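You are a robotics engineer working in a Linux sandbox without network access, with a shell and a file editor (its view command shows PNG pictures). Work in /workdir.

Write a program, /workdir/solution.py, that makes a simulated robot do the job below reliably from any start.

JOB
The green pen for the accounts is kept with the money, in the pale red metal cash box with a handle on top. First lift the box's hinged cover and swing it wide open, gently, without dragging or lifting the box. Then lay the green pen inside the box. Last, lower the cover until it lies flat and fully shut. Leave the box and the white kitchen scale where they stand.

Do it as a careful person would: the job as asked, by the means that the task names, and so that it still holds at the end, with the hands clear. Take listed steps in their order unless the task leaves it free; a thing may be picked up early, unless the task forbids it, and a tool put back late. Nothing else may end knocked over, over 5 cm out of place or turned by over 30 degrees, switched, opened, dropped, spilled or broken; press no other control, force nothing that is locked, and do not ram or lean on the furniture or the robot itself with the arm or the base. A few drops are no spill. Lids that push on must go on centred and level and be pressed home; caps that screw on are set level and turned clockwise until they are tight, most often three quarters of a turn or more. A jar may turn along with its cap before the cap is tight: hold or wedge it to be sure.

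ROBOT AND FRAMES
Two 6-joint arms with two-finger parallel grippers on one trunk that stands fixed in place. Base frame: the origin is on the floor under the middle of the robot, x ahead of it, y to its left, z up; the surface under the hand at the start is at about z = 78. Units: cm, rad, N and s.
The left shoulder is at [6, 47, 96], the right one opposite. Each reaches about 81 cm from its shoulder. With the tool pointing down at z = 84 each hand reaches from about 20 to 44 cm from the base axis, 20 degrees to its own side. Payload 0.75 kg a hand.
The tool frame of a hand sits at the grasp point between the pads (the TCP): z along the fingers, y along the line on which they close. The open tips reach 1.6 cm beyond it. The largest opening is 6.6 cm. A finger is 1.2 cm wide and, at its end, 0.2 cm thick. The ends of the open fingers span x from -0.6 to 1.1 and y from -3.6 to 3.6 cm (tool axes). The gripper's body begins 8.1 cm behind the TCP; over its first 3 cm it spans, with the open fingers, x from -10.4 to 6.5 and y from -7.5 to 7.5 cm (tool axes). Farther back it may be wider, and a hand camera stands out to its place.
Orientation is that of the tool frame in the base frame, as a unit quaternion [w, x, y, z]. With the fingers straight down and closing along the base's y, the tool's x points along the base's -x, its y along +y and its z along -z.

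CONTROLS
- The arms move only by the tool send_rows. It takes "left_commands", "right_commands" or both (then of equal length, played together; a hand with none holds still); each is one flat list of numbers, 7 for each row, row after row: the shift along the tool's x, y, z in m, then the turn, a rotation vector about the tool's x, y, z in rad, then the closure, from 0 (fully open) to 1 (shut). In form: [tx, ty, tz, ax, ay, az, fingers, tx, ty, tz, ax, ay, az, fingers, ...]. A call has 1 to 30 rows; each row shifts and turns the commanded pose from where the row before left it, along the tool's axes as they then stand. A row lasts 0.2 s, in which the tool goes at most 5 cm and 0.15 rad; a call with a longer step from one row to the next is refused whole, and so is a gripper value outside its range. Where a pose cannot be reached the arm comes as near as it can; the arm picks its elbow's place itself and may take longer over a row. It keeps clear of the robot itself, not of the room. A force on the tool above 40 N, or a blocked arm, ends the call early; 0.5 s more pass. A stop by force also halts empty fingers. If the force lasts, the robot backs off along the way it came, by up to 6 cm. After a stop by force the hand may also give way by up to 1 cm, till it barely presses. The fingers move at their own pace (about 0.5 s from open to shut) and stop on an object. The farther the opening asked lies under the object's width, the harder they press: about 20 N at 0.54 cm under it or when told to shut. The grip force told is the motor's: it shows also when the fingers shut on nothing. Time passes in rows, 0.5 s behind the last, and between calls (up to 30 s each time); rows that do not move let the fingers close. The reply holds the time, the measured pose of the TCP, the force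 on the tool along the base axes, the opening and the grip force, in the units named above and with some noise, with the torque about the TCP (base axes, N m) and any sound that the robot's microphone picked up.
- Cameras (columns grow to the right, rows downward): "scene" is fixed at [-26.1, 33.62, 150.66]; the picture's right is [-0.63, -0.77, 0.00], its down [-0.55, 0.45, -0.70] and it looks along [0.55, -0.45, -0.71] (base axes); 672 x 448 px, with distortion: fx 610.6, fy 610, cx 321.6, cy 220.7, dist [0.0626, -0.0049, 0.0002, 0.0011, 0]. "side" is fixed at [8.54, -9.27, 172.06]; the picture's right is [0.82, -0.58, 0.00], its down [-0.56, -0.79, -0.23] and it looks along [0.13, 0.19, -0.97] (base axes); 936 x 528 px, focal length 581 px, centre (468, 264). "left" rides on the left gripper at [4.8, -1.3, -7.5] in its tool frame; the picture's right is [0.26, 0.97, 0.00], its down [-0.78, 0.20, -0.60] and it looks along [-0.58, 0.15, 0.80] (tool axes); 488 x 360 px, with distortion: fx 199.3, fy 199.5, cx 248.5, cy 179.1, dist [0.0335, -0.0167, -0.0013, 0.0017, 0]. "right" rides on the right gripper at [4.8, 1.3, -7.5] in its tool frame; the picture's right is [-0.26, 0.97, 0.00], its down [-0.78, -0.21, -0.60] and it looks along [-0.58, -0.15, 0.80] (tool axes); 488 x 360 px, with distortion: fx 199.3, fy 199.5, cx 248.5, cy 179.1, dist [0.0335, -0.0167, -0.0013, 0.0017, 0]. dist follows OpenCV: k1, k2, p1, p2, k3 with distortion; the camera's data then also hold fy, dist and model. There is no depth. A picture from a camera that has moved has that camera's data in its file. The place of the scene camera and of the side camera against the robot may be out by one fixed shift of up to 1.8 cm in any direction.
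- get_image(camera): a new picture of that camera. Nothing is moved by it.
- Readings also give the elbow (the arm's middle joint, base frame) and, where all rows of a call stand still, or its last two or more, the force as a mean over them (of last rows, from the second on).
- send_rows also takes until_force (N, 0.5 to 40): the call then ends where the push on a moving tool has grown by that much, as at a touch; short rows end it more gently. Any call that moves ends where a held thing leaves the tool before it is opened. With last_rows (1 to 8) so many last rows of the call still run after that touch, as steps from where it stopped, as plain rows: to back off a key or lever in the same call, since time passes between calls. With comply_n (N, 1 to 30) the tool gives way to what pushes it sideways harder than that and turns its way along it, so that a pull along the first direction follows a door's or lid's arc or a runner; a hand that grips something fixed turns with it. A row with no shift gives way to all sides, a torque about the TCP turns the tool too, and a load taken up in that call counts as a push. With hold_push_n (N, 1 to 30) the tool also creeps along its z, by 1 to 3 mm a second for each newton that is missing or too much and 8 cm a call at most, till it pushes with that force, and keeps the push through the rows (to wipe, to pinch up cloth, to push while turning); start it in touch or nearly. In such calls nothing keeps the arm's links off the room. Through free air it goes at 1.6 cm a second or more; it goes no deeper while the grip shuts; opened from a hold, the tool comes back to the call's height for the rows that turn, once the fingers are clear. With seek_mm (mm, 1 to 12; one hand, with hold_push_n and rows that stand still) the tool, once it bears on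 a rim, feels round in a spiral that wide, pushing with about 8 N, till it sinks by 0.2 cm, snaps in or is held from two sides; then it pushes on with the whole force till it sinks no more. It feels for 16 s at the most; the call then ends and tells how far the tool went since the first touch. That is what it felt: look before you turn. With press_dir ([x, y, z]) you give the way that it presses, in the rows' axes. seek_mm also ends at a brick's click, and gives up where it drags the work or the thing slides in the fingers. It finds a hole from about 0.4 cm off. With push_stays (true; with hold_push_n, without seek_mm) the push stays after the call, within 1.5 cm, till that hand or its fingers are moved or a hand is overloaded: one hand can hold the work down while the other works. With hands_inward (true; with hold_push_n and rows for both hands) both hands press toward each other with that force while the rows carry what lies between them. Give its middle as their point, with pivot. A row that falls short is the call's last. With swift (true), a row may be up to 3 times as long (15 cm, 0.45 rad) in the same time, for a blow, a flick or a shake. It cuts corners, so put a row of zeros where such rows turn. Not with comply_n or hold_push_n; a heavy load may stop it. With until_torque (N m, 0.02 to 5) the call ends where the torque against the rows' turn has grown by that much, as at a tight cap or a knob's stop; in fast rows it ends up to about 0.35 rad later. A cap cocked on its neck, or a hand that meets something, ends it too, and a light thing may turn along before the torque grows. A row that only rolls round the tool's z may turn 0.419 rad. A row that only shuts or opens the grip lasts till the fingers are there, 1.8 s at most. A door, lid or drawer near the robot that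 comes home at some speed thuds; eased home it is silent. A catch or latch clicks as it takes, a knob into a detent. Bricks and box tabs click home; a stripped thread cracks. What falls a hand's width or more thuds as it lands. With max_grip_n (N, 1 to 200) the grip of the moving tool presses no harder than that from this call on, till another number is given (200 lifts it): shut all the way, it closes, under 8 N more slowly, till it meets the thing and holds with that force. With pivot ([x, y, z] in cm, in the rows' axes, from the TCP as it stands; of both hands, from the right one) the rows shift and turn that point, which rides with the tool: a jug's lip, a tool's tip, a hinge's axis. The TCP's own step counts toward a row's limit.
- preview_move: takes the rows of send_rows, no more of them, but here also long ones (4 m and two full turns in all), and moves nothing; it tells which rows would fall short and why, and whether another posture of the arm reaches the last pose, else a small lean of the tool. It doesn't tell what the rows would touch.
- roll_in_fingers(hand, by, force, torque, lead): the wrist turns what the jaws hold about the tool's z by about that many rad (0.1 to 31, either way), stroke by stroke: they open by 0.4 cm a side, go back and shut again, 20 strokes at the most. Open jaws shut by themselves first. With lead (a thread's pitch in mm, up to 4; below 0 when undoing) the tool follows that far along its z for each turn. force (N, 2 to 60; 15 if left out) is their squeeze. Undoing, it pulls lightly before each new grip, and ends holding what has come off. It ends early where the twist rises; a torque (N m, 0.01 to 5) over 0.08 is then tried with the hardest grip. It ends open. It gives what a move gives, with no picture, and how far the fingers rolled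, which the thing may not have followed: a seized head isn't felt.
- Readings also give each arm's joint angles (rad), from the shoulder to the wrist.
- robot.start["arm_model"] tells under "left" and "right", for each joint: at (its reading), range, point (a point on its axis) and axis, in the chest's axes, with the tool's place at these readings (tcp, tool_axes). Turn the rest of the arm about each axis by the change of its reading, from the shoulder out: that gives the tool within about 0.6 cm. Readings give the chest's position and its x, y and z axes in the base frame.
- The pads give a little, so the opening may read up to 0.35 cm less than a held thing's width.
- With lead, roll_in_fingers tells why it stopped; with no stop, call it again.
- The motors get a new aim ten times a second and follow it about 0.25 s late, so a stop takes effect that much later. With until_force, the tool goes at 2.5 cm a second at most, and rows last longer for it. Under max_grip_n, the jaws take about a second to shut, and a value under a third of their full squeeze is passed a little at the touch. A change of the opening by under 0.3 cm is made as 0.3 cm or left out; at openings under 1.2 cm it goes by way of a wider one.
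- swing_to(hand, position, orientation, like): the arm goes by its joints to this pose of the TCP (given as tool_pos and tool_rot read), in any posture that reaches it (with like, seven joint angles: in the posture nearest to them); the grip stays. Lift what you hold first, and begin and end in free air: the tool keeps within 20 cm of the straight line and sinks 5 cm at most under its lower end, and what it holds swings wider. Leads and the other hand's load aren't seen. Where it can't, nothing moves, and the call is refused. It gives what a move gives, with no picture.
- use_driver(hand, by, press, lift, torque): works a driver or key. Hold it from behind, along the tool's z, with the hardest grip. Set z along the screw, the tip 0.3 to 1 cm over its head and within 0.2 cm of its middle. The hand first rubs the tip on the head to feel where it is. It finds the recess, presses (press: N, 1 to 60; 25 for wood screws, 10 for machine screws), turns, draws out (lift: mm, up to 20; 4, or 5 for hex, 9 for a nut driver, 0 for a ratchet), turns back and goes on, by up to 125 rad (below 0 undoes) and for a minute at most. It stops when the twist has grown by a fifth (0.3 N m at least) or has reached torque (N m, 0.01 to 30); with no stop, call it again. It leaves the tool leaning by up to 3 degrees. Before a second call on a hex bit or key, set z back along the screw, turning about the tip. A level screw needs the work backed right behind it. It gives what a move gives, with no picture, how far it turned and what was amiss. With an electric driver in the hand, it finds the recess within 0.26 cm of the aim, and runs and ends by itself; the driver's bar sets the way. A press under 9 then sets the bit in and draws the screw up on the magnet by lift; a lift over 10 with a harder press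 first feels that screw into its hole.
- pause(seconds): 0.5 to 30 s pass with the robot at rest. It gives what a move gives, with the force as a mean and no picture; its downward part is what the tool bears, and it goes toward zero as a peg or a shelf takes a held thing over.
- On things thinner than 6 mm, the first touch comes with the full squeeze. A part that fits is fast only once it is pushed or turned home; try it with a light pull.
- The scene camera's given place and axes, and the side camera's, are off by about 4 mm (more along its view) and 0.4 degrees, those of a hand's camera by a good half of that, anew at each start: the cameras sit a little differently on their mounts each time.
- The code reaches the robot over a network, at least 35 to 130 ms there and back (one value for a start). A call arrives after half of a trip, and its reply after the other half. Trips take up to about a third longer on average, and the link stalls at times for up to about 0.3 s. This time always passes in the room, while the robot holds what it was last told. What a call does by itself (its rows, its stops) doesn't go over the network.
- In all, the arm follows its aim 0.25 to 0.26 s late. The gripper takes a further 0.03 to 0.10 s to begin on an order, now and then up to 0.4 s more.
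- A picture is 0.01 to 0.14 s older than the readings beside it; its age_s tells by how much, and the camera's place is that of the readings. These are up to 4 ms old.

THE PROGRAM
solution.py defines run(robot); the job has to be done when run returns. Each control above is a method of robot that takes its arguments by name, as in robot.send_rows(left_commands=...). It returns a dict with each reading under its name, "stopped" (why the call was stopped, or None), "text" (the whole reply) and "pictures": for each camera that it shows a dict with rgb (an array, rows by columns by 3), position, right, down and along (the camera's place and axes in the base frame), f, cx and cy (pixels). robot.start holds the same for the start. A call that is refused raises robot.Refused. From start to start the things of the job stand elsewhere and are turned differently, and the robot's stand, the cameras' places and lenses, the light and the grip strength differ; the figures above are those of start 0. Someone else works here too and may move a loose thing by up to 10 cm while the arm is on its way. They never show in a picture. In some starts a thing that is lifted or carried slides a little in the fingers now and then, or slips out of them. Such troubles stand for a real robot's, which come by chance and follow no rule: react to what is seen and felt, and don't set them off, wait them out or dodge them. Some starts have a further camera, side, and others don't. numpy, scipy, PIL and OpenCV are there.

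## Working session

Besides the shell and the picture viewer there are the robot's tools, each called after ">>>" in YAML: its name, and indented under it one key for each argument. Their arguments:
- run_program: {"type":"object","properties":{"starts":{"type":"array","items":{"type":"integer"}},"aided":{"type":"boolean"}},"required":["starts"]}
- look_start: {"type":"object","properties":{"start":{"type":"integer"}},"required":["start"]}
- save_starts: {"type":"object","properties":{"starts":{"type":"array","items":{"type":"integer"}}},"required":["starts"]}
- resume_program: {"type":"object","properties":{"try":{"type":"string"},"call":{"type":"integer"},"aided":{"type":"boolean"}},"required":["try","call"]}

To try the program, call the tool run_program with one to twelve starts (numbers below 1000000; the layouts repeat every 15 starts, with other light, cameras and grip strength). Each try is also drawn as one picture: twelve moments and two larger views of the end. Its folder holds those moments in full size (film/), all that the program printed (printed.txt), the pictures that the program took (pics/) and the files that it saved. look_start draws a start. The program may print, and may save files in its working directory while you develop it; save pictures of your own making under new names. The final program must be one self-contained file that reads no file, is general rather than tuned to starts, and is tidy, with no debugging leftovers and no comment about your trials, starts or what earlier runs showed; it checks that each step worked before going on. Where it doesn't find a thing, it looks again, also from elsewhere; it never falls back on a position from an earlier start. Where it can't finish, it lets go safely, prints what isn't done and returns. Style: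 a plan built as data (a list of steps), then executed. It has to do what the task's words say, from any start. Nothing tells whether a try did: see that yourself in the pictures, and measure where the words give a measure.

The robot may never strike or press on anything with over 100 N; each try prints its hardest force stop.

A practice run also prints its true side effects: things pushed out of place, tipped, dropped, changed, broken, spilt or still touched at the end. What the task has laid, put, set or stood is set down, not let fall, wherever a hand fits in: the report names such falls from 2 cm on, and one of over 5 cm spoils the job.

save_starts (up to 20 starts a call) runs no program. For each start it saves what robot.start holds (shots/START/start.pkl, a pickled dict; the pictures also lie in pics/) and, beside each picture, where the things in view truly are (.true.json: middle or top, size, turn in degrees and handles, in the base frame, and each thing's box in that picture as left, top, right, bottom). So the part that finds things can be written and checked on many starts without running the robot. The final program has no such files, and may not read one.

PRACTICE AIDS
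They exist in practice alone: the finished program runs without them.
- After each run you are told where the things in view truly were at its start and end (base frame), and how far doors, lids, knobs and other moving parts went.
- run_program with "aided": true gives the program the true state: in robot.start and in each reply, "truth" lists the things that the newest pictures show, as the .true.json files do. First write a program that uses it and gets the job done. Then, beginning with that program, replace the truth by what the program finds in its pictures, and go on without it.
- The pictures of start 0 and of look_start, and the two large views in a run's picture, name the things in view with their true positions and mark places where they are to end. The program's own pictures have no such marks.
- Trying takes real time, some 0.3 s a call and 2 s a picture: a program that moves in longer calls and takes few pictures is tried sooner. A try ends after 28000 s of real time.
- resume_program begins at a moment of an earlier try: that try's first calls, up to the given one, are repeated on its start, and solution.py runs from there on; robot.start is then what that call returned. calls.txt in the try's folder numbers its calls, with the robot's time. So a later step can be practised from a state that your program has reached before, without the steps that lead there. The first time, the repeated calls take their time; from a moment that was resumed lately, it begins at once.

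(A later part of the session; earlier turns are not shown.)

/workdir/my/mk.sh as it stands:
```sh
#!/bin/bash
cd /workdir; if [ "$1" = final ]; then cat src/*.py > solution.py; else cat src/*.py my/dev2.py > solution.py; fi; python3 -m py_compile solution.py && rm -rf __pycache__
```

```bash
cd /workdir; cat src/d_hand.py src/e_poses.py; cat my/dev2.py; cat my/sm.py
```

```text
# ---------------------------------------------------------------- moving a hand

WIDEST = 6.6
FINGER_TIPS = 1.6
ROW_TURN = 0.12
SAG = 0.7
FREE_GRIP = 20


class Trouble(Exception):
    """A step did not go as it should."""


@dataclass
class Pose:
    position: np.ndarray
    axes: np.ndarray

    def shifted(self, by):
        return Pose(self.position + by, self.axes)

    def backed(self, distance):
        return self.shifted(-distance * self.axes[:, 2])


class Hand:
    """One arm. Its joints are soft, so it keeps the commanded pose (`aim`) beside the measured one."""

    def __init__(self, robot, name, readings):
        self.robot, self.name, self.readings = robot, name, readings
        self.aim = self.pose
        self.closure = 0.0

    @property
    def pose(self):
        w, x, y, z = self.readings[f"{self.name}_tool_rot"]
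        return Pose(np.array(self.readings[f"{self.name}_tool_pos"]), Rotation.from_quat([x, y, z, w]).as_matrix())

    @property
    def width(self):
        return self.readings[f"{self.name}_gripper_width"]

    @property
    def level(self):
        return self.pose.axes[2, 2] > -0.6

    @property
    def upward_force(self):
        return self.readings[f"{self.name}_wrist_force"][2]

    def view(self):
        picture = self.robot.get_image(camera=self.name)["pictures"][self.name]
        return View(picture, self.pose.position)

    def take_in(self, reply):
        self.readings.update(reply)
        if reply["stopped"]:
            self.aim = self.pose
            raise Trouble(f"the {self.name} arm was stopped: {reply['stopped']}")

    def send(self, rows, **options):
        for first in range(0, len(rows), 30):
            commands = [float(value) for row in rows[first:first + 30] for value in row]
            self.take_in(self.robot.send_rows(**{f"{self.name}_commands": commands}, **options))

    def move(self, *path, pace=2.5, width=None, **options):
        """Commands the poses in turn, at `pace` cm a row."""
        if width is not None:
            self.closure = 1 - width / WIDEST
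            options["max_grip_n"] = FREE_GRIP
        rows = []
        for goal in path:
            shift, twist = goal.position - self.aim.position, turn_vector(self.aim.axes.T @ goal.axes)
            count = int(max(np.linalg.norm(shift) / pace, np.linalg.norm(twist) / ROW_TURN)) + 1
            for row in range(count):
                axes = self.aim.axes @ turn(twist * row / count)
                rows.append([*(shift @ axes / count / 100), *(twist / count), self.closure])
            self.aim = goal
        self.send(rows, **options)

    def follow(self, *path, pace=1.0, **options):
        """Moves through the poses, allowing for how far the hand now trails its aim."""
        lead, twist = self.aim.position - self.pose.position, self.aim.axes @ self.pose.axes.T
        self.move(*(Pose(goal.position + lead, twist @ goal.axes) for goal in path), pace=pace, **options)

    def relax(self):
        """Brings the aim back to where the hand rests without creeping."""
        self.move(self.pose.shifted(SAG * Z))

    def miss(self, goal):
        return np.linalg.norm(goal.position - self.pose.position)

    def settle(self, goal, tolerance=0.15, tries=5):
        for _ in range(tries):
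            if self.miss(goal) > tolerance:
                self.follow(goal)
        if self.miss(goal) > 1.5:
            raise Trouble(f"the {self.name} hand cannot get to its place")

    def reach(self, *path, tolerance=0.15, **options):
        self.move(*path, **options)
        self.settle(path[-1], tolerance)

    def feel_down(self, step, count, limit):
        """Sinks step by step till the upward force passes the limit."""
        for _ in range(count):
            self.move(self.aim.shifted(-step * Z))
            if self.upward_force > limit:
                return

    def swing(self, goal, like):
        """Goes by the joints, to change the arm's posture."""
        x, y, z, w = map(float, Rotation.from_matrix(goal.axes).as_quat())
        self.aim = goal
        self.take_in(self.robot.swing_to(hand=self.name, position=goal.position.tolist(),
                                         orientation=[w, x, y, z], like=list(like)))

    def open(self, width, rows=3):
        """Eases the fingers to this opening."""
        closures = np.linspace(1 - self.width / WIDEST, 1 - width / WIDEST, rows + 1)[1:].clip(0, 1)
        self.closure = closures[-1]
        self.send([[0] * 6 + [closure] for closure in closures])

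    def grip(self, force):
        self.closure = 1.0
        self.send([[0] * 6 + [1.0]] * 4, max_grip_n=force)


# ---------------------------------------------------------------- where the hands go

HANDOVER = 28.0
HANDLE_TILT = 25.0
HANDLE_OPENING = 2.8
EASY_REACH = 54.0
WRIST_TO_TCP = 20.0
LEFT_SHOULDER = np.array([6.0, 47.0, 96.0])
LEFT_REST = Pose(np.array([14.0, 28.0, 104.0]), tool_axes(-Z, X))
RIGHT_REST = Pose(np.array([14.0, -40.0, 102.0]), tool_axes(-Z, -X + 0.5 * Y))
LEVEL_POSTURE = (0.8, 0.2, 0.0, 2.2, 0.0, -0.7, -1.0)
UPRIGHT_POSTURE = (1.0, -0.1, 0.0, 1.7, 0.0, 1.5, 0.2)

FORK_OPENING = 4.6
# Cover angle: the forking hand's place in the cover's frame, then its heading, pitch and roll.
FORK_TABLE = {28: (-9.8, -9.3, 0.6, 55, 19, 28),
              60: (-9.4, -8.8, 0.4, 55, 7, 52),
              80: (-8.0, -8.6, 0.3, 54, 0, 64),
              100: (-7.3, -8.5, 0.1, 53, -3, 72)}

PEN_OPENING = 2.8
PEN_LEAN = 19.0
PEN_GRIP_OFFSET = 2.2
PEN_DEPTH = 1.25
PEN_IN_BOX = np.array([-8.1, -0.6, -4.35])
PEN_OVER_BOX = np.array([-10.3, -0.6, 4.0])
LAYING_TILT = 10.0
AMPLE_ROOM = 1.3
PLATFORM = (-50, -80, 0), (18, 80, 83.5)
CABINET = (-2.5, -80, 15), (50, 80, 100)
RAISED_COVER = (-0.5, -10, -6), (20, 10, 14.5)
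BACK_OF_TABLE = (-9.5, -200, -9), (50, 200, -1)
BOX_BODY = BODY_LOW, BODY_HIGH
BOX_WALLS = [((-30, -30, -9), (-13.8, 30, -0.1)), ((-30, -30, -9), (0, -9.6, -0.1)), ((-30, 9.6, -9), (0, 30, -0.1))]


def as_read(box, position, axes):
    """The pose to ask for, so that the hand whose camera placed the box truly has these axes."""
    return Pose(position, turn(-box.skew) @ axes)


def handle_pose(box, angle, short_by=0.5):
    """The left hand on the handle, tilted clear of the cabinet and leaning as far as its reach needs."""
    for lean in range(0, 36, 2):
        upright = box.axes() @ about(Y, -HANDLE_TILT - 0.45 * lean) @ tool_axes(-Z, X)
        axes = upright @ about(Y, -lean)
        if np.linalg.norm(box.point(HANDLE, HANDOVER) - WRIST_TO_TCP * axes[:, 2] - LEFT_SHOULDER) < EASY_REACH:
            break
    return as_read(box, box.point(HANDLE, angle) - short_by * upright[:, 2], axes)


def handle_angle(box, pose):
    """The cover's angle when the left hand holds the handle in this pose."""
    x, _, z = box.local(pose.position + box.point(HANDLE) - handle_pose(box, 0).position)
    return np.degrees(np.arctan2(z, -x) - np.arctan2(HANDLE[2], -HANDLE[0]))


def watching_pose(box):
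    """The left hand out of the cover's sweep, with the body and the cover in its camera's view."""
    return Pose(box.point((-20, 0, 15)), box.axes() @ about(Y, -42) @ tool_axes(-Z, X) @ about(Y, -8))


def fork_pose(box, angle, slide=(0, 0, 0)):
    """The right hand with the cover's right edge loosely between its fingers."""
    *place, heading, pitch, roll = (np.interp(angle, list(FORK_TABLE), column)
                                    for column in zip(*FORK_TABLE.values()))
    axes = tool_axes(about(Z, heading) @ about(Y, pitch) @ X, -about(Y, roll) @ Z)
    return as_read(box, box.point(np.add(place, slide), angle), box.axes() @ axes)


def fork_slide(angle, rising):
    """The pushing finger slides along the cover in such a way that its friction keeps the light box in place."""
    if rising:
        return np.interp(angle, (36, 60), (1.8, 0)) * X
    return np.interp(angle, (28, 55, 80), (0, 1.4, 0)) * X + np.interp(angle, (50, 85), (0, 1)) * Y


def levelling_pose(box):
    """Where the right arm changes its posture, well away from the cabinet."""
    return Pose(box.point((-24, -21, 15)), fork_pose(box, HANDOVER).axes)


def pen_pose(box, middle, way, tilt):
    """The right hand on a level pen, leaning toward its shoulder and tilted about the pen."""
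    axes = about(way, -tilt) @ tool_axes(-Z, np.cross(Z, way)) @ about(Y, -PEN_LEAN)
    return as_read(box, middle - PEN_GRIP_OFFSET * way - PEN_DEPTH * axes[:, 2], axes)


def hand_outline(opening):
    """Points on the fingers, their rails, the camera with its bracket, and the wrist, in the tool frame."""
    fingers = [[side * (0.6 + back / 3), finger * (opening / 2 + 0.25 + 0.4 * back), FINGER_TIPS - back]
               for back in np.linspace(0, 6.6, 12) for side in (-1, 0, 1) for finger in (-1, 1)]
    rails = [[x, y, z] for x in (-2.8, 2.8) for y in (-7.5, 7.5) for z in (-8.1, -10.5)]
    camera = [[x, y, -8.0] for x in (-10.4, 6.5) for y in (-2.4, 2.4)]
    wrist = [[x, y, z] for x in (-3.5, 3.5) for y in (-3.5, 3.5) for z in (-17, -23)]
    return np.array(fingers + rails + camera + wrist)


def gap(points, low, high):
    """From a block to the nearest of the points; below 0 if one is in it."""
    beyond = np.maximum(low - points, points - high)
    return np.min(np.linalg.norm(np.maximum(beyond, 0), axis=1) + np.minimum(beyond.max(axis=1), 0))


def room(box, pose, tool_points, blocks):
    """The gap, up to ample, to these blocks of the box's frame, the cover, the cabinet and the robot's platform."""
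    points = pose.position + tool_points @ pose.axes.T
    gaps = [gap(box.local(points), *block) for block in (*blocks, RAISED_COVER, CABINET)]
    return min(AMPLE_ROOM, gap(points, *PLATFORM), *gaps)


def picking_room(box, pen, pose):
    return room(box, pose, hand_outline(PEN_OPENING), BOX_WALLS if box.holds(pen.middle) else [BOX_BODY])


def picking_pose(box, pen):
    """The least tilted pose on the pen that leaves the hand room."""
    poses = [pen_pose(box, pen.middle, pen.way, tilt) for tilt in sorted(range(-28, 29, 4), key=abs)]
    return max(poses, key=lambda pose: picking_room(box, pen, pose))


def drawn_inward(box, pose):
    """The pose with the pen moved in from the table's edge, as far as the box leaves room."""
    way = -about(Y, PEN_LEAN) @ X
    pen = PEN_DEPTH * Z + np.outer(PEN_GRIP_OFFSET + np.linspace(-7.5, 7.5, 11), way)
    points = np.vstack([hand_outline(2 * PEN_RADIUS), pen])
    while room(box, pose.shifted(X / 2), points, [BOX_BODY, BACK_OF_TABLE]) >= AMPLE_ROOM:
        pose = pose.shifted(X / 2)
    return pose


def laying_pose(box, place=PEN_IN_BOX):
    return pen_pose(box, box.point(place), box.axes() @ Y, LAYING_TILT)


def peering_pose(box):
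    """The right hand's camera over the open box."""
    return laying_pose(box, (-12.8, -6.6, 8.6))


def scouting_poses(box):
    """The right hand's camera over the free part of the table, stretch by stretch."""
    axes = tool_axes(-Z, -X)
    return [as_read(box, np.array([max(box.hinge[0] - 19, 23), box.hinge[1] - aside, 98.0]), axes)
            for aside in (28, 14, 42)]


import pickle, builtins, functools
np.set_printoptions(precision=2,suppress=True,linewidth=200)
LOG=[]; FITS=[]; TRUE={}; TAG=['']; N=[0]
OUT=open('out.txt','w')
def say(*a,**k): builtins.print(*a,**k,file=OUT,flush=True)
def print(*a,**k): builtins.print(*a,**k); say('PRINT',N[0],*a)
def tr():
    l=TRUE.get('cash box lid'); b=TRUE.get('cash box'); p=TRUE.get('pen')
    return f"lid {l and l['now']} box {l and l['pivot'][:2]} {b and round(b['yaw']+90)} pen {p and (p['centre'],p['yaw'],p.get('tilt'))}"
class Spy:
    def __init__(s,robot): s.r=robot; s.start=robot.start; s.Refused=robot.Refused; s.readings=dict(robot.start); s.note(robot.start)
    def note(s,rep):
        for t in rep.get('truth',[]):
            if 'centre' in t: TRUE[t['name']]=t
    def __getattr__(s,name):
        f=getattr(s.r,name)
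        def g(**kw):
            rep=f(**kw); N[0]+=1; s.readings.update(rep); s.note(rep)
            LOG.append((N[0],TAG[0],name,{k:v for k,v in kw.items() if 'commands' not in k},dict(s.readings) if name=='get_image' else {k:v for k,v in rep.items() if k!='pictures'}))
            odd=[l for l in rep['text'].split('\n') if 'heard' in l or 'short' in l or 'stopped' in l or 'near' in l]
            if odd: say('!!',N[0],TAG[0],odd)
            return rep
        return g
_locate=locate_box
def locate_box(view,guess,spread,angles=()):
    b=_locate(view,guess,spread,angles); FITS.append((N[0],replace(guess),spread,angles,replace(b))); l=TRUE.get('cash box lid')
    d=b.hinge-l['pivot'] if l else b.hinge
    say(f"   {N[0]} fit d{d} yaw {b.yaw:.1f} ang {b.angle:.1f} ({l and l['now']}) skew{np.degrees(b.skew).round(1)} {b.support} {b.share:.2f} s{b.surprise:.0f}",'' if b.trusted else 'BAD')
    return b
_pens=Job.pens_in
def pens_in(self,view):
    ps=_pens(self,view); p=TRUE.get('pen')
    say(f"   {N[0]} pens",[(q.middle,round(np.degrees(np.arctan2(q.way[1],q.way[0]))),round(float(q.length),1),round(float(q.tipward),2)) for q in ps[:2]],p and (p['centre'],p['yaw']))
    return ps
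Job.pens_in=pens_in
_still=still_lies_there
def still_lies_there(view,skew,pen):
    barrel = pen.centre + np.outer(np.linspace(-0.5, 0.5, 15) * BARREL_LENGTH, pen.way)
    say(f"   {N[0]} still",view.lookup(cv2.dilate(green_mask(view), np.ones((21, 21), np.uint8)), view.project(barrel, skew)))
    return _still(view,skew,pen)
def wrap(f):
    def g(job,*a,**k):
        old=TAG[0]; TAG[0]=f.__name__; n=N[0]
        try: return f(job,*a,**k)
        finally:
            if N[0]>n: say(f"{N[0]} {f.__name__} t={job.left.readings['time']:.0f} w {job.left.width} {job.right.width} fork {job.fork_angle and round(job.fork_angle)} |",tr())
            TAG[0]=old
    return g
for st in PLAN: st.actions=[wrap(a) for a in st.actions]
LETTING_GO=[wrap(a) for a in LETTING_GO]
for name in('find_pen','close_in_on_pen','grip_pen','raise_right'): setattr(Job,name,wrap(getattr(Job,name)))
_run=run
def run(robot):
    try: _run(Spy(robot))
    finally: pickle.dump(LOG,open('log.pkl','wb')); pickle.dump([(n,vars(g),tuple(s),a,vars(b)) for n,g,s,a,b in FITS],open('fits.pkl','wb'))
import pickle,sys,glob,re,numpy as np
def th(r,n):
    for t in r.get('truth',[]):
        if t['name']==n and 'centre' in t: return t
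for run in sys.argv[1:]:
  for d in sorted(glob.glob(f'/workdir/runs/{int(run):03d}_start*')):
    L=pickle.load(open(d+'/log.pkl','rb')); p0=None; by={}; last=None; zmax=0; tilt=0; drop=0; la=None; heard=[]; fmax=0
    for n,tag,name,kw,r in L:
        l=th(r,'cash box lid'); b=th(r,'cash box')
        if name!='get_image':
            if 'heard' in r['text']: heard.append(f'{n}{tag}')
            fmax=max(fmax,np.linalg.norm(r['right_wrist_force']),np.linalg.norm(r['left_wrist_force']))
        if l:
            p=np.array(l['pivot']); p0=p if p0 is None else p0
            if last is not None: by[tag]=by.get(tag,0)+np.linalg.norm(p-last)
            last=p; zmax=max(zmax,p[2]-p0[2])
            if la is not None and tag in('hand_cover_over','draw_fork_out'): drop=max(drop,la-l['now'])
            la=l['now']
        if b: tilt=max(tilt,b.get('tilt',0))
    fits=re.findall(r'(\d+) fit .* ang (\S+) \((\S+)\) skew.* (\d+) (\d\.\d+)',open(d+'/out.txt').read())
    weak=[f"{n}:{s}/{sh}" for n,a,t,s,sh in fits if int(s)<70 or float(sh)<0.68]; off=[f"{n}:{a}/{t}" for n,a,t,s,sh in fits if t!='None' and abs(float(a)-float(t))>2.5]
    print(d.split('/')[-1],'moved',(last-p0).round(1)[:2],'up %.1f tilt %d drop %.0f F %.0f'%(zmax,tilt,drop,fmax),{k[:14]:round(float(v),1) for k,v in by.items() if v>0.25},heard,'weak',weak,'off',off)
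```

```bash
cd /workdir; my/mk.sh; tail -5 solution.py
```

```text
for name in('find_pen','close_in_on_pen','grip_pen','raise_right'): setattr(Job,name,wrap(getattr(Job,name)))
_run=run
def run(robot):
    try: _run(Spy(robot))
    finally: pickle.dump(LOG,open('log.pkl','wb')); pickle.dump([(n,vars(g),tuple(s),a,vars(b)) for n,g,s,a,b in FITS],open('fits.pkl','wb'))
```

>>> run_program:
  starts: [96,102,104,105,106,107,108,109]
  aided: true

```text
start 96: the program ran to its end; ended at 233 s after 172 calls; force stops 0; side effects: none; picture: runs/028_start96/film.png
truly, at the start (base frame, cm): cash box lid middle [29.6, 11.0, 84.7], turned to -0.0 degrees (shut 0.0, open 100.0); pen middle [24.1, -19.1, 78.5], turned 67.0 degrees; coriander drawer middle [48.2, -6.1, 102.4], slid to 0.0 (shut 0.0, open 11.3); cardamom drawer middle [48.2, -6.1, 111.9], slid to 0.0 (shut 0.0, open 11.3); cumin drawer middle [48.2, 6.2, 102.4], slid to 0.0 (shut 0.0, open 11.3); cloves drawer middle [48.2, 6.2, 111.9], slid to 0.0 (shut 0.0, open 11.3); curry powder drawer middle [48.2, 18.5, 111.9], slid to 0.0 (shut 0.0, open 11.3); salt drawer middle [48.2, 18.5, 121.4], slid to 0.0 (shut 0.0, open 11.3); cloves packet middle [50.0, 6.1, 110.4], turned -90.0 degrees; cumin packet middle [50.0, 6.2, 100.9]; pepper drawer middle [48.2, -18.4, 102.4], slid to 0.0 (shut 0.0, open 11.3); sugar drawer middle [48.2, 6.2, 121.4], slid to 0.0 (shut 0.0, open 11.3); fenugreek drawer middle [48.2, -18.4, 111.9], slid to 0.0 (shut 0.0, open 11.3); dried anchovies drawer middle [48.2, -6.1, 121.4], slid to 0.0 (shut 0.0, open 11.3); turmeric drawer middle [48.2, 18.5, 102.4], slid to 0.0 (shut 0.0, open 11.3); sugar packet middle [50.0, 6.1, 119.9], turned -90.0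 degrees
truly, at the end (base frame, cm): cash box lid middle [29.4, 11.5, 84.7], turned to -0.0 degrees (shut 0.0, open 100.0); pen middle [28.6, 10.6, 79.2], turned 91.0 degrees; cash box middle [29.6, 11.5, 81.0], turned -89.0 degrees; coconut jam can middle [42.0, 35.2, 84.0], turned -81.0 degrees; turmeric drawer middle [48.2, 18.5, 102.4], slid to 0.0 (shut 0.0, open 11.3); kitchen scale tare button middle [31.1, -17.5, 79.9], slid to -0.0 (shut 0.0, open 0.2); curry powder drawer middle [48.2, 18.5, 111.9], slid to 0.0 (shut 0.0, open 11.3); turmeric packet middle [50.0, 18.5, 100.9]; sweet corn can middle [42.1, 43.1, 84.0], turned -95.0 degrees; salt drawer middle [48.2, 18.5, 121.4], slid to 0.0 (shut 0.0, open 11.3); cumin drawer middle [48.2, 6.2, 102.4], slid to 0.0 (shut 0.0, open 11.3); pepper drawer middle [48.2, -18.4, 102.4], slid to 0.0 (shut 0.0, open 11.3); cloves drawer middle [48.2, 6.2, 111.9], slid to 0.0 (shut 0.0, open 11.3); cumin packet middle [50.0, 6.2, 100.9]; lychees can middle [42.0, 51.5, 84.0], turned -81.0 degrees; fenugreek drawer middle [48.2, -18.4, 111.9], slid to 0.0 (shut 0.0, open 11.3)
truly, parts that move: cash box lid turns from 0 (shut) to 100 (open) degrees: -0 at the start, -0 to 91 on the way, -0 at the end; coriander drawer slides from 0 (shut) to 113 (open) mm: 0 at the start, 0 to 0 on the way, 0 at the end; cardamom drawer slides from 0 (shut) to 113 (open) mm: 0 at the start, 0 to 0 on the way, 0 at the end; cumin drawer slides from 0 (shut) to 113 (open) mm: 0 at the start, 0 to 0 on the way, 0 at the end; cloves drawer slides from 0 (shut) to 113 (open) mm: 0 at the start, 0 to 0 on the way, 0 at the end; curry powder drawer slides from 0 (shut) to 113 (open) mm: 0 at the start, 0 to 0 on the way, 0 at the end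; salt drawer slides from 0 (shut) to 113 (open) mm: 0 at the start, 0 to 0 on the way, 0 at the end; pepper drawer slides from 0 (shut) to 113 (open) mm: 0 at the start, 0 to 0 on the way, 0 at the end
Done: the green pen is in the box and the cover is shut.

start 102: the program ran to its end; ended at 238 s after 179 calls; force stops 0; side effects: none; picture: runs/028_start102/film.png
truly, at the start (base frame, cm): cash box lid middle [39.9, -11.1, 84.7], turned to -0.0 degrees (shut 0.0, open 100.0); pen middle [28.2, -41.3, 78.5], turned 84.0 degrees; nasi lemak packet middle [41.5, 51.4, 114.3]; nasi lemak packet middle [41.7, 62.1, 114.3]; packet tray middle [47.0, 57.0, 113.1], turned -90.0 degrees; nasi lemak packet middle [52.2, 51.5, 114.3]; dried anchovies drawer middle [53.2, -31.1, 121.4], slid to 0.0 (shut 0.0, open 11.3); cardamom drawer middle [53.2, -31.1, 111.9], slid to 0.0 (shut 0.0, open 11.3); sugar drawer middle [53.2, -18.8, 121.4], slid to 0.0 (shut 0.0, open 11.3); cloves drawer middle [53.2, -18.8, 111.9], slid to 0.0 (shut 0.0, open 11.3); nasi lemak packet middle [52.1, 62.1, 114.3]; sesame drawer middle [53.2, -31.1, 130.9], slid to 0.0 (shut 0.0, open 11.3); coriander drawer middle [53.2, -31.1, 102.4], slid to 0.0 (shut 0.0, open 11.3); peanuts drawer middle [53.2, -43.4, 121.4], slid to 0.0 (shut 0.0, open 11.3); fenugreek drawer middle [53.2, -43.4, 111.9], slid to 0.0 (shut 0.0, open 11.3); nasi lemak packet middle [41.7, 72.8, 114.3]
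truly, at the end (base frame, cm): cash box lid middle [39.4, -11.2, 84.7], turned to -0.0 degrees (shut 0.0, open 100.0); pen middle [39.1, -12.0, 79.2], turned 89.0 degrees; lychees can middle [38.1, 34.6, 84.0], turned -98.0 degrees; evaporated milk can middle [37.9, 42.5, 84.0], turned -95.0 degrees; kitchen scale tare button middle [41.4, -39.6, 79.9], slid to -0.0 (shut 0.0, open 0.2); lychees can middle [47.0, 26.5, 84.0], turned -81.0 degrees; coconut jam can middle [37.9, 50.9, 84.0], turned -91.0 degrees; lychees can middle [47.1, 34.5, 84.0], turned -80.0 degrees; sweet corn can middle [47.1, 18.1, 84.0], turned -95.0 degrees; pepper drawer middle [53.2, -43.4, 102.4], slid to 0.0 (shut 0.0, open 11.3); coriander drawer middle [53.2, -31.1, 102.4], slid to 0.0 (shut 0.0, open 11.3); evaporated milk can middle [47.2, 42.6, 84.0], turned -82.0 degrees; fenugreek drawer middle [53.2, -43.4, 111.9], slid to 0.0 (shut 0.0, open 11.3); coconut jam can middle [47.0, 10.2, 84.0], turned -81.0 degrees; cardamom drawer middle [53.2, -31.1, 111.9], slid to 0.0 (shut 0.0, open 11.3); pepper packet middle [55.0, -43.4, 100.9]
truly, parts that move: cash box lid turns from 0 (shut) to 100 (open) degrees: -0 at the start, -0 to 92.1 on the way, -0 at the end; dried anchovies drawer slides from 0 (shut) to 113 (open) mm: 0 at the start, 0 to 0 on the way, 0 at the end; cardamom drawer slides from 0 (shut) to 113 (open) mm: 0 at the start, 0 to 0 on the way, 0 at the end; sugar drawer slides from 0 (shut) to 113 (open) mm: 0 at the start, 0 to 0 on the way, 0 at the end; cloves drawer slides from 0 (shut) to 113 (open) mm: 0 at the start, 0 to 0 on the way, 0 at the end; sesame drawer slides from 0 (shut) to 113 (open) mm: 0 at the start, 0 to 0 on the way, 0 at the end; coriander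 drawer slides from 0 (shut) to 113 (open) mm: 0 at the start, 0 to 0 on the way, 0 at the end; peanuts drawer slides from 0 (shut) to 113 (open) mm: 0 at the start, 0 to 0 on the way, 0 at the end
Done: the green pen is in the box and the cover is shut.

start 104: the program ran to its end; ended at 219 s after 171 calls; force stops 0; side effects: none; picture: runs/028_start104/film.png
truly, at the start (base frame, cm): cash box lid middle [33.8, 6.0, 84.7], turned to -0.0 degrees (shut 0.0, open 100.0); pen middle [27.8, -16.2, 78.5], turned -112.0 degrees; coriander drawer middle [53.2, -11.2, 102.4], slid to 0.0 (shut 0.0, open 11.3); cardamom drawer middle [53.2, -11.2, 111.9], slid to 0.0 (shut 0.0, open 11.3); cumin drawer middle [53.2, 1.1, 102.4], slid to 0.0 (shut 0.0, open 11.3); cloves drawer middle [53.2, 1.1, 111.9], slid to 0.0 (shut 0.0, open 11.3); salt drawer middle [53.2, 13.4, 121.4], slid to 0.0 (shut 0.0, open 11.3); curry powder drawer middle [53.2, 13.4, 111.9], slid to 0.0 (shut 0.0, open 11.3); cumin packet middle [55.0, 1.1, 100.9]; sugar drawer middle [53.2, 1.1, 121.4], slid to 0.0 (shut 0.0, open 11.3); dried anchovies drawer middle [53.2, -11.2, 121.4], slid to 0.0 (shut 0.0, open 11.3); cash box middle [33.9, 6.0, 81.0], turned -90.0 degrees; pepper drawer middle [53.2, -23.5, 102.4], slid to 0.0 (shut 0.0, open 11.3); sago drawer middle [53.2, 13.4, 130.9], slid to 0.0 (shut 0.0, open 11.3); curry powder packet middle [55.0, 13.4, 110.4], turned -90.0 degrees; fenugreek drawer middle [53.2, -23.5, 111.9], slid to 0.0 (shut 0.0, open 11.3)
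truly, at the end (base frame, cm): cash box lid middle [33.7, 6.6, 84.7], turned to -0.0 degrees (shut 0.0, open 100.0); pen middle [32.5, 9.2, 79.1], turned -90.0 degrees; kitchen scale tare button middle [35.3, -22.5, 79.9], slid to -0.0 (shut 0.0, open 0.2); cash box middle [33.8, 6.6, 81.0], turned -89.0 degrees; coconut jam can middle [47.0, 30.2, 84.0], turned -81.0 degrees; sweet corn can middle [47.1, 38.1, 84.0], turned -95.0 degrees; turmeric drawer middle [53.2, 13.4, 102.4], slid to 0.0 (shut 0.0, open 11.3); lychees can middle [38.1, 54.6, 84.0], turned -98.0 degrees; pepper drawer middle [53.2, -23.5, 102.4], slid to 0.0 (shut 0.0, open 11.3); curry powder drawer middle [53.2, 13.4, 111.9], slid to 0.0 (shut 0.0, open 11.3); lychees can middle [47.0, 46.5, 84.0], turned -81.0 degrees; turmeric packet middle [55.0, 13.4, 100.9]; fenugreek drawer middle [53.2, -23.5, 111.9], slid to 0.0 (shut 0.0, open 11.3); kitchen scale middle [43.9, -17.0, 78.9], turned -90.0 degrees; curry powder packet middle [55.0, 13.4, 110.4], turned -90.0 degrees; pepper packet middle [55.0, -23.5, 100.9]
truly, parts that move: cash box lid turns from 0 (shut) to 100 (open) degrees: -0 at the start, -0 to 92.4 on the way, -0 at the end; coriander drawer slides from 0 (shut) to 113 (open) mm: 0 at the start, 0 to 0 on the way, 0 at the end; cardamom drawer slides from 0 (shut) to 113 (open) mm: 0 at the start, 0 to 0 on the way, 0 at the end; cumin drawer slides from 0 (shut) to 113 (open) mm: 0 at the start, 0 to 0 on the way, 0 at the end; cloves drawer slides from 0 (shut) to 113 (open) mm: 0 at the start, 0 to 0 on the way, 0 at the end; salt drawer slides from 0 (shut) to 113 (open) mm: 0 at the start, 0 to 0 on the way, 0 at the end; curry powder drawer slides from 0 (shut) to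 113 (open) mm: 0 at the start, 0 to 0 on the way, 0 at the end; sugar drawer slides from 0 (shut) to 113 (open) mm: 0 at the start, 0 to 0 on the way, 0 at the end
Done: the green pen is in the box and the cover is shut.

start 105: the program ran to its end; ended at 245 s after 180 calls; force stops 0; side effects: none; picture: runs/028_start105/film.png
truly, at the start (base frame, cm): cash box lid middle [29.0, 11.0, 84.7], turned to -0.0 degrees (shut 0.0, open 100.0); pen middle [21.1, -6.0, 78.5], turned -90.0 degrees; coriander drawer middle [48.2, -6.1, 102.4], slid to 0.0 (shut 0.0, open 11.3); cardamom drawer middle [48.2, -6.1, 111.9], slid to 0.0 (shut 0.0, open 11.3); cumin drawer middle [48.2, 6.2, 102.4], slid to 0.0 (shut 0.0, open 11.3); cloves drawer middle [48.2, 6.2, 111.9], slid to 0.0 (shut 0.0, open 11.3); dried anchovies drawer middle [48.2, -6.1, 121.4], slid to 0.0 (shut 0.0, open 11.3); pepper drawer middle [48.2, -18.4, 102.4], slid to 0.0 (shut 0.0, open 11.3); fenugreek drawer middle [48.2, -18.4, 111.9], slid to 0.0 (shut 0.0, open 11.3); dried anchovies packet middle [50.0, -6.1, 119.9], turned -90.0 degrees; curry powder drawer middle [48.2, 18.5, 111.9], slid to 0.0 (shut 0.0, open 11.3); sugar drawer middle [48.2, 6.2, 121.4], slid to 0.0 (shut 0.0, open 11.3); fenugreek packet middle [50.0, -18.4, 110.4], turned -90.0 degrees; sugar packet middle [50.0, 6.1, 119.9], turned -90.0 degrees; turmeric drawer middle [48.2, 18.5, 102.4], slid to 0.0 (shut 0.0, open 11.3); salt drawer middle [48.2, 18.5, 121.4], slid to 0.0 (shut 0.0, open 11.3)
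truly, at the end (base frame, cm): cash box lid middle [29.0, 11.7, 84.7], turned to -0.0 degrees (shut 0.0, open 100.0); pen middle [28.2, 11.0, 79.0], turned -86.0 degrees; cash box middle [29.2, 11.7, 81.0], turned -88.0 degrees; kitchen scale tare button middle [30.5, -17.5, 79.9], slid to -0.0 (shut 0.0, open 0.2); turmeric drawer middle [48.2, 18.5, 102.4], slid to 0.0 (shut 0.0, open 11.3); coconut jam can middle [42.0, 35.2, 84.0], turned -81.0 degrees; curry powder drawer middle [48.2, 18.5, 111.9], slid to 0.0 (shut 0.0, open 11.3); curry powder packet middle [50.0, 18.5, 110.4], turned -90.0 degrees; sweet corn can middle [42.1, 43.1, 84.0], turned -95.0 degrees; salt drawer middle [48.2, 18.5, 121.4], slid to 0.0 (shut 0.0, open 11.3); pepper drawer middle [48.2, -18.4, 102.4], slid to 0.0 (shut 0.0, open 11.3); cumin drawer middle [48.2, 6.2, 102.4], slid to 0.0 (shut 0.0, open 11.3); cloves drawer middle [48.2, 6.2, 111.9], slid to 0.0 (shut 0.0, open 11.3); fenugreek drawer middle [48.2, -18.4, 111.9], slid to 0.0 (shut 0.0, open 11.3); cumin packet middle [50.0, 6.2, 100.9]; lychees can middle [42.0, 51.5, 84.0], turned -81.0 degrees
truly, parts that move: cash box lid turns from 0 (shut) to 100 (open) degrees: -0 at the start, -0 to 91.8 on the way, -0 at the end; coriander drawer slides from 0 (shut) to 113 (open) mm: 0 at the start, 0 to 0 on the way, 0 at the end; cardamom drawer slides from 0 (shut) to 113 (open) mm: 0 at the start, 0 to 0 on the way, 0 at the end; cumin drawer slides from 0 (shut) to 113 (open) mm: 0 at the start, 0 to 0 on the way, 0 at the end; cloves drawer slides from 0 (shut) to 113 (open) mm: 0 at the start, 0 to 0 on the way, 0 at the end; dried anchovies drawer slides from 0 (shut) to 113 (open) mm: 0 at the start, 0 to 0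 on the way, 0 at the end; pepper drawer slides from 0 (shut) to 113 (open) mm: 0 at the start, 0 to 0 on the way, 0 at the end; fenugreek drawer slides from 0 (shut) to 113 (open) mm: 0 at the start, 0 to 0 on the way, 0 at the end
Done: the green pen is in the box and the cover is shut.

start 106: the program ran to its end; ended at 234 s after 183 calls; force stops 0; side effects: none; picture: runs/028_start106/film.png
truly, at the start (base frame, cm): cash box lid middle [39.9, -1.9, 84.7], turned to -0.0 degrees (shut 0.0, open 100.0); pen middle [29.9, -10.6, 78.5], turned -88.0 degrees; cardamom drawer middle [53.2, -11.2, 111.9], slid to 0.0 (shut 0.0, open 11.3); fenugreek drawer middle [53.2, -23.5, 111.9], slid to 0.0 (shut 0.0, open 11.3); coriander drawer middle [53.2, -11.2, 102.4], slid to 0.0 (shut 0.0, open 11.3); pepper drawer middle [53.2, -23.5, 102.4], slid to 0.0 (shut 0.0, open 11.3); fenugreek packet middle [55.0, -23.5, 110.4], turned -90.0 degrees; dried anchovies drawer middle [53.2, -11.2, 121.4], slid to 0.0 (shut 0.0, open 11.3); peanuts drawer middle [53.2, -23.5, 121.4], slid to 0.0 (shut 0.0, open 11.3); cloves drawer middle [53.2, 1.1, 111.9], slid to 0.0 (shut 0.0, open 11.3); dried anchovies packet middle [55.0, -11.2, 119.9], turned -90.0 degrees; peanuts packet middle [55.0, -23.5, 119.9], turned -90.0 degrees; curry powder drawer middle [53.2, 13.4, 111.9], slid to 0.0 (shut 0.0, open 11.3); cumin drawer middle [53.2, 1.1, 102.4], slid to 0.0 (shut 0.0, open 11.3); coriander packet middle [55.0, -11.2, 100.9]; pepper packet middle [55.0, -23.5, 100.9]
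truly, at the end (base frame, cm): cash box lid middle [39.3, -1.7, 84.7], turned to -0.0 degrees (shut 0.0, open 100.0); pen middle [38.5, -2.5, 79.0], turned -89.0 degrees; kitchen scale tare button middle [41.4, -30.4, 79.9], slid to -0.0 (shut 0.0, open 0.2); coconut jam can middle [47.0, 30.2, 84.0], turned -81.0 degrees; sweet corn can middle [47.1, 38.1, 84.0], turned -95.0 degrees; turmeric drawer middle [53.2, 13.4, 102.4], slid to 0.0 (shut 0.0, open 11.3); lychees can middle [38.1, 54.6, 84.0], turned -98.0 degrees; curry powder drawer middle [53.2, 13.4, 111.9], slid to 0.0 (shut 0.0, open 11.3); lychees can middle [47.0, 46.5, 84.0], turned -81.0 degrees; pepper drawer middle [53.2, -23.5, 102.4], slid to 0.0 (shut 0.0, open 11.3); fenugreek drawer middle [53.2, -23.5, 111.9], slid to 0.0 (shut 0.0, open 11.3); salt drawer middle [53.2, 13.4, 121.4], slid to 0.0 (shut 0.0, open 11.3)
truly, parts that move: cash box lid turns from 0 (shut) to 100 (open) degrees: -0 at the start, -0 to 91.5 on the way, -0 at the end; cardamom drawer slides from 0 (shut) to 113 (open) mm: 0 at the start, 0 to 0 on the way, 0 at the end; fenugreek drawer slides from 0 (shut) to 113 (open) mm: 0 at the start, 0 to 0 on the way, 0 at the end; coriander drawer slides from 0 (shut) to 113 (open) mm: 0 at the start, 0 to 0 on the way, 0 at the end; pepper drawer slides from 0 (shut) to 113 (open) mm: 0 at the start, 0 to 0 on the way, 0 at the end; dried anchovies drawer slides from 0 (shut) to 113 (open) mm: 0 at the start, 0 to 0 on the way, 0 at the end; peanuts drawer slides from 0 (shut) to 113 (open) mm: 0 at the start, 0 to 0 on the way, 0 at the end; cloves drawer slides from 0 (shut) to 113 (open) mm: 0 at the start, 0 to 0 on the way, 0 at the end
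Done: the green pen is in the box and the cover is shut.

start 107: the program ran to its end; ended at 212 s after 165 calls; force stops 0; side effects: none; picture: runs/028_start107/film.png
truly, at the start (base frame, cm): cash box lid middle [35.6, 6.0, 84.7], turned to -0.0 degrees (shut 0.0, open 100.0); pen middle [27.5, -19.4, 78.5], turned -75.0 degrees; coriander drawer middle [53.2, -11.2, 102.4], slid to 0.0 (shut 0.0, open 11.3); cardamom drawer middle [53.2, -11.2, 111.9], slid to 0.0 (shut 0.0, open 11.3); curry powder drawer middle [53.2, 13.4, 111.9], slid to 0.0 (shut 0.0, open 11.3); turmeric drawer middle [53.2, 13.4, 102.4], slid to 0.0 (shut 0.0, open 11.3); cardamom packet middle [55.0, -11.2, 110.4], turned -90.0 degrees; curry powder packet middle [55.0, 13.4, 110.4], turned -90.0 degrees; cloves drawer middle [53.2, 1.1, 111.9], slid to 0.0 (shut 0.0, open 11.3); cumin drawer middle [53.2, 1.1, 102.4], slid to 0.0 (shut 0.0, open 11.3); pepper drawer middle [53.2, -23.5, 102.4], slid to 0.0 (shut 0.0, open 11.3); salt drawer middle [53.2, 13.4, 121.4], slid to 0.0 (shut 0.0, open 11.3); fenugreek drawer middle [53.2, -23.5, 111.9], slid to 0.0 (shut 0.0, open 11.3); dried anchovies drawer middle [53.2, -11.2, 121.4], slid to 0.0 (shut 0.0, open 11.3); cloves packet middle [55.0, 1.1, 110.4], turned -90.0 degrees; kitchen scale tare button middle [37.1, -22.5, 79.9], slid to -0.0 (shut 0.0, open 0.2)
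truly, at the end (base frame, cm): cash box lid middle [34.9, 6.4, 84.7], turned to -0.0 degrees (shut 0.0, open 100.0); pen middle [34.2, 5.9, 79.0], turned -89.0 degrees; kitchen scale tare button middle [37.1, -22.5, 79.9], slid to -0.0 (shut 0.0, open 0.2); cash box middle [35.1, 6.4, 81.0], turned -90.0 degrees; coconut jam can middle [47.0, 30.2, 84.0], turned -81.0 degrees; sweet corn can middle [47.1, 38.1, 84.0], turned -95.0 degrees; lychees can middle [38.1, 54.6, 84.0], turned -98.0 degrees; turmeric drawer middle [53.2, 13.4, 102.4], slid to 0.0 (shut 0.0, open 11.3); curry powder drawer middle [53.2, 13.4, 111.9], slid to 0.0 (shut 0.0, open 11.3); pepper drawer middle [53.2, -23.5, 102.4], slid to 0.0 (shut 0.0, open 11.3); lychees can middle [47.0, 46.5, 84.0], turned -81.0 degrees; curry powder packet middle [55.0, 13.4, 110.4], turned -90.0 degrees; fenugreek drawer middle [53.2, -23.5, 111.9], slid to 0.0 (shut 0.0, open 11.3); salt drawer middle [53.2, 13.4, 121.4], slid to 0.0 (shut 0.0, open 11.3)
truly, parts that move: cash box lid turns from 0 (shut) to 100 (open) degrees: -0 at the start, -0 to 92.5 on the way, -0 at the end; coriander drawer slides from 0 (shut) to 113 (open) mm: 0 at the start, 0 to 0 on the way, 0 at the end; cardamom drawer slides from 0 (shut) to 113 (open) mm: 0 at the start, 0 to 0 on the way, 0 at the end; curry powder drawer slides from 0 (shut) to 113 (open) mm: 0 at the start, 0 to 0 on the way, 0 at the end; turmeric drawer slides from 0 (shut) to 113 (open) mm: 0 at the start, 0 to 0 on the way, 0 at the end; cloves drawer slides from 0 (shut) to 113 (open) mm: 0 at the start, 0 to 0 on the way, 0 at the end; cumin drawer slides from 0 (shut) to 113 (open) mm: 0 at the start, 0 to 0 on the way, 0 at the end; pepper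 drawer slides from 0 (shut) to 113 (open) mm: 0 at the start, 0 to 0 on the way, 0 at the end
Done: the green pen is in the box and the cover is shut.

start 108: the program ran to its end; ended at 245 s after 183 calls; force stops 0; side effects: none; picture: runs/028_start108/film.png
truly, at the start (base frame, cm): cash box lid middle [49.9, -0.1, 84.7], turned to -0.0 degrees (shut 0.0, open 100.0); pen middle [37.8, -23.5, 78.5], turned -124.0 degrees; fenugreek drawer middle [63.2, -23.5, 111.9], slid to 0.0 (shut 0.0, open 11.3); peanuts drawer middle [63.2, -23.5, 121.4], slid to 0.0 (shut 0.0, open 11.3); cardamom drawer middle [63.2, -11.2, 111.9], slid to 0.0 (shut 0.0, open 11.3); pepper drawer middle [63.2, -23.5, 102.4], slid to 0.0 (shut 0.0, open 11.3); fenugreek packet middle [65.0, -23.5, 110.4], turned -90.0 degrees; dried anchovies drawer middle [63.2, -11.2, 121.4], slid to 0.0 (shut 0.0, open 11.3); peanuts packet middle [65.0, -23.5, 119.9], turned -90.0 degrees; coriander drawer middle [63.2, -11.2, 102.4], slid to 0.0 (shut 0.0, open 11.3); curry powder drawer middle [63.2, 13.4, 111.9], slid to 0.0 (shut 0.0, open 11.3); cloves drawer middle [63.2, 1.1, 111.9], slid to 0.0 (shut 0.0, open 11.3); turmeric drawer middle [63.2, 13.4, 102.4], slid to 0.0 (shut 0.0, open 11.3); cumin drawer middle [63.2, 1.1, 102.4], slid to 0.0 (shut 0.0, open 11.3); toasted coconut drawer middle [63.2, -23.5, 130.9], slid to 0.0 (shut 0.0, open 11.3); salt drawer middle [63.2, 13.4, 121.4], slid to 0.0 (shut 0.0, open 11.3)
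truly, at the end (base frame, cm): cash box lid middle [49.6, 0.0, 84.7], turned to -0.0 degrees (shut 0.0, open 100.0); pen middle [49.2, -0.9, 79.1], turned -87.0 degrees; kitchen scale tare button middle [51.4, -28.6, 79.9], slid to -0.0 (shut 0.0, open 0.2)
truly, parts that move: cash box lid turns from 0 (shut) to 100 (open) degrees: -0 at the start, -0 to 91.4 on the way, -0 at the end; fenugreek drawer slides from 0 (shut) to 113 (open) mm: 0 at the start, 0 to 0 on the way, 0 at the end; peanuts drawer slides from 0 (shut) to 113 (open) mm: 0 at the start, 0 to 0 on the way, 0 at the end; cardamom drawer slides from 0 (shut) to 113 (open) mm: 0 at the start, 0 to 0 on the way, 0 at the end; pepper drawer slides from 0 (shut) to 113 (open) mm: 0 at the start, 0 to 0 on the way, 0 at the end; dried anchovies drawer slides from 0 (shut) to 113 (open) mm: 0 at the start, 0 to 0 on the way, 0 at the end; coriander drawer slides from 0 (shut) to 113 (open) mm: 0 at the start, 0 to 0 on the way, 0 at the end; curry powder drawer slides from 0 (shut) to 113 (open) mm: 0 at the start, 0 to 0 on the way, 0 at the end
Done: the green pen is in the box and the cover is shut.

start 109: the program ran to its end; ended at 234 s after 178 calls; force stops 0; side effects: none; picture: runs/028_start109/film.png
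truly, at the start (base frame, cm): cash box lid middle [35.8, 6.0, 84.7], turned to -0.0 degrees (shut 0.0, open 100.0); pen middle [28.3, -15.1, 78.5], turned 47.0 degrees; cardamom drawer middle [53.2, -11.2, 111.9], slid to 0.0 (shut 0.0, open 11.3); coriander drawer middle [53.2, -11.2, 102.4], slid to 0.0 (shut 0.0, open 11.3); cardamom packet middle [55.0, -11.2, 110.4], turned -90.0 degrees; cloves drawer middle [53.2, 1.1, 111.9], slid to 0.0 (shut 0.0, open 11.3); turmeric drawer middle [53.2, 13.4, 102.4], slid to 0.0 (shut 0.0, open 11.3); dried anchovies drawer middle [53.2, -11.2, 121.4], slid to 0.0 (shut 0.0, open 11.3); curry powder drawer middle [53.2, 13.4, 111.9], slid to 0.0 (shut 0.0, open 11.3); cumin drawer middle [53.2, 1.1, 102.4], slid to 0.0 (shut 0.0, open 11.3); coriander packet middle [55.0, -11.2, 100.9]; fenugreek drawer middle [53.2, -23.5, 111.9], slid to 0.0 (shut 0.0, open 11.3); cloves packet middle [55.0, 1.1, 110.4], turned -90.0 degrees; sugar drawer middle [53.2, 1.1, 121.4], slid to 0.0 (shut 0.0, open 11.3); cash box middle [35.9, 6.0, 81.0], turned -90.0 degrees; pepper drawer middle [53.2, -23.5, 102.4], slid to 0.0 (shut 0.0, open 11.3)
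truly, at the end (base frame, cm): cash box lid middle [35.1, 6.5, 84.7], turned to -0.0 degrees (shut 0.0, open 100.0); pen middle [34.4, 5.7, 79.1], turned 93.0 degrees; kitchen scale tare button middle [37.3, -22.5, 79.9], slid to -0.0 (shut 0.0, open 0.2); coconut jam can middle [47.0, 30.2, 84.0], turned -81.0 degrees; cash box middle [35.2, 6.5, 81.0], turned -89.0 degrees; sweet corn can middle [47.1, 38.1, 84.0], turned -95.0 degrees; lychees can middle [38.1, 54.6, 84.0], turned -98.0 degrees; turmeric drawer middle [53.2, 13.4, 102.4], slid to 0.0 (shut 0.0, open 11.3); curry powder drawer middle [53.2, 13.4, 111.9], slid to 0.0 (shut 0.0, open 11.3); lychees can middle [47.0, 46.5, 84.0], turned -81.0 degrees; pepper drawer middle [53.2, -23.5, 102.4], slid to 0.0 (shut 0.0, open 11.3); fenugreek drawer middle [53.2, -23.5, 111.9], slid to 0.0 (shut 0.0, open 11.3); pepper packet middle [55.0, -23.5, 100.9]
truly, parts that move: cash box lid turns from 0 (shut) to 100 (open) degrees: -0 at the start, -0 to 95.6 on the way, -0 at the end; cardamom drawer slides from 0 (shut) to 113 (open) mm: 0 at the start, 0 to 0 on the way, 0 at the end; coriander drawer slides from 0 (shut) to 113 (open) mm: 0 at the start, 0 to 0 on the way, 0 at the end; cloves drawer slides from 0 (shut) to 113 (open) mm: 0 at the start, 0 to 0 on the way, 0 at the end; turmeric drawer slides from 0 (shut) to 113 (open) mm: 0 at the start, 0 to 0 on the way, 0 at the end; dried anchovies drawer slides from 0 (shut) to 113 (open) mm: 0 at the start, 0 to 0 on the way, 0 at the end; curry powder drawer slides from 0 (shut) to 113 (open) mm: 0 at the start, 0 to 0 on the way, 0 at the end; cumin drawer slides from 0 (shut) to 113 (open) mm: 0 at the start, 0 to 0 on the way, 0 at the end
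Done: the green pen is in the box and the cover is shut.
```

```bash
cd /workdir/my; python3 sm.py 28; grep -h PRINT ../runs/028_*/out.txt
```

```text
028_start102 moved [-0.5 -0.2] up 0.0 tilt 0 drop 0 F 29 {'lift_cover': 1.4, 'shut_cover': 0.5} [] weak ['144:63/0.75'] off ['118:98.4/92.1']
028_start104 moved [-0.1  0.7] up 0.0 tilt 0 drop 2 F 26 {'lift_cover': 0.8, 'swing_cover_do': 0.4} [] weak [] off ['6:3.0/-0.0', '114:95.3/92.4']
028_start105 moved [0.1 1. ] up 0.0 tilt 0 drop 2 F 23 {'lift_cover': 0.5, 'swing_cover_do': 0.8, 'shut_cover': 0.3} [] weak ['44:94/0.67', '44:73/0.64', '44:46/0.35', '44:72/0.44', '44:89/0.55', '142:63/0.64'] off ['44:-9.7/28.2', '44:24.4/28.2', '44:43.5/28.2', '44:51.8/28.2', '44:60.2/28.2', '44:92.1/28.2', '46:25.3/28.1']
028_start106 moved [-0.6  0.3] up 0.0 tilt 0 drop 0 F 25 {'lift_cover': 0.7, 'shut_cover': 0.7} [] weak [] off []
028_start107 moved [-0.6  0.4] up 0.0 tilt 0 drop 3 F 21 {'lift_cover': 1.0, 'swing_cover_do': 0.3} [] weak [] off []
028_start108 moved [-0.2  0.3] up 0.0 tilt 0 drop 0 F 30 {'lift_cover': 0.8, 'shut_cover': 1.8} [] weak [] off []
028_start109 moved [-0.7  0.6] up 0.0 tilt 0 drop 0 F 21 {'lift_cover': 1.1} [] weak [] off []
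028_start96 moved [-0.1  0.6] up 0.0 tilt 0 drop 2 F 25 {'lift_cover': 0.9} [] weak ['35:90/0.60'] off ['116:99.8/91.0']
PRINT 179 Done: the green pen is in the box and the cover is shut.
PRINT 171 Done: the green pen is in the box and the cover is shut.
PRINT 180 Done: the green pen is in the box and the cover is shut.
PRINT 183 Done: the green pen is in the box and the cover is shut.
PRINT 165 Done: the green pen is in the box and the cover is shut.
PRINT 183 Done: the green pen is in the box and the cover is shut.
PRINT 178 Done: the green pen is in the box and the cover is shut.
PRINT 172 Done: the green pen is in the box and the cover is shut.
```

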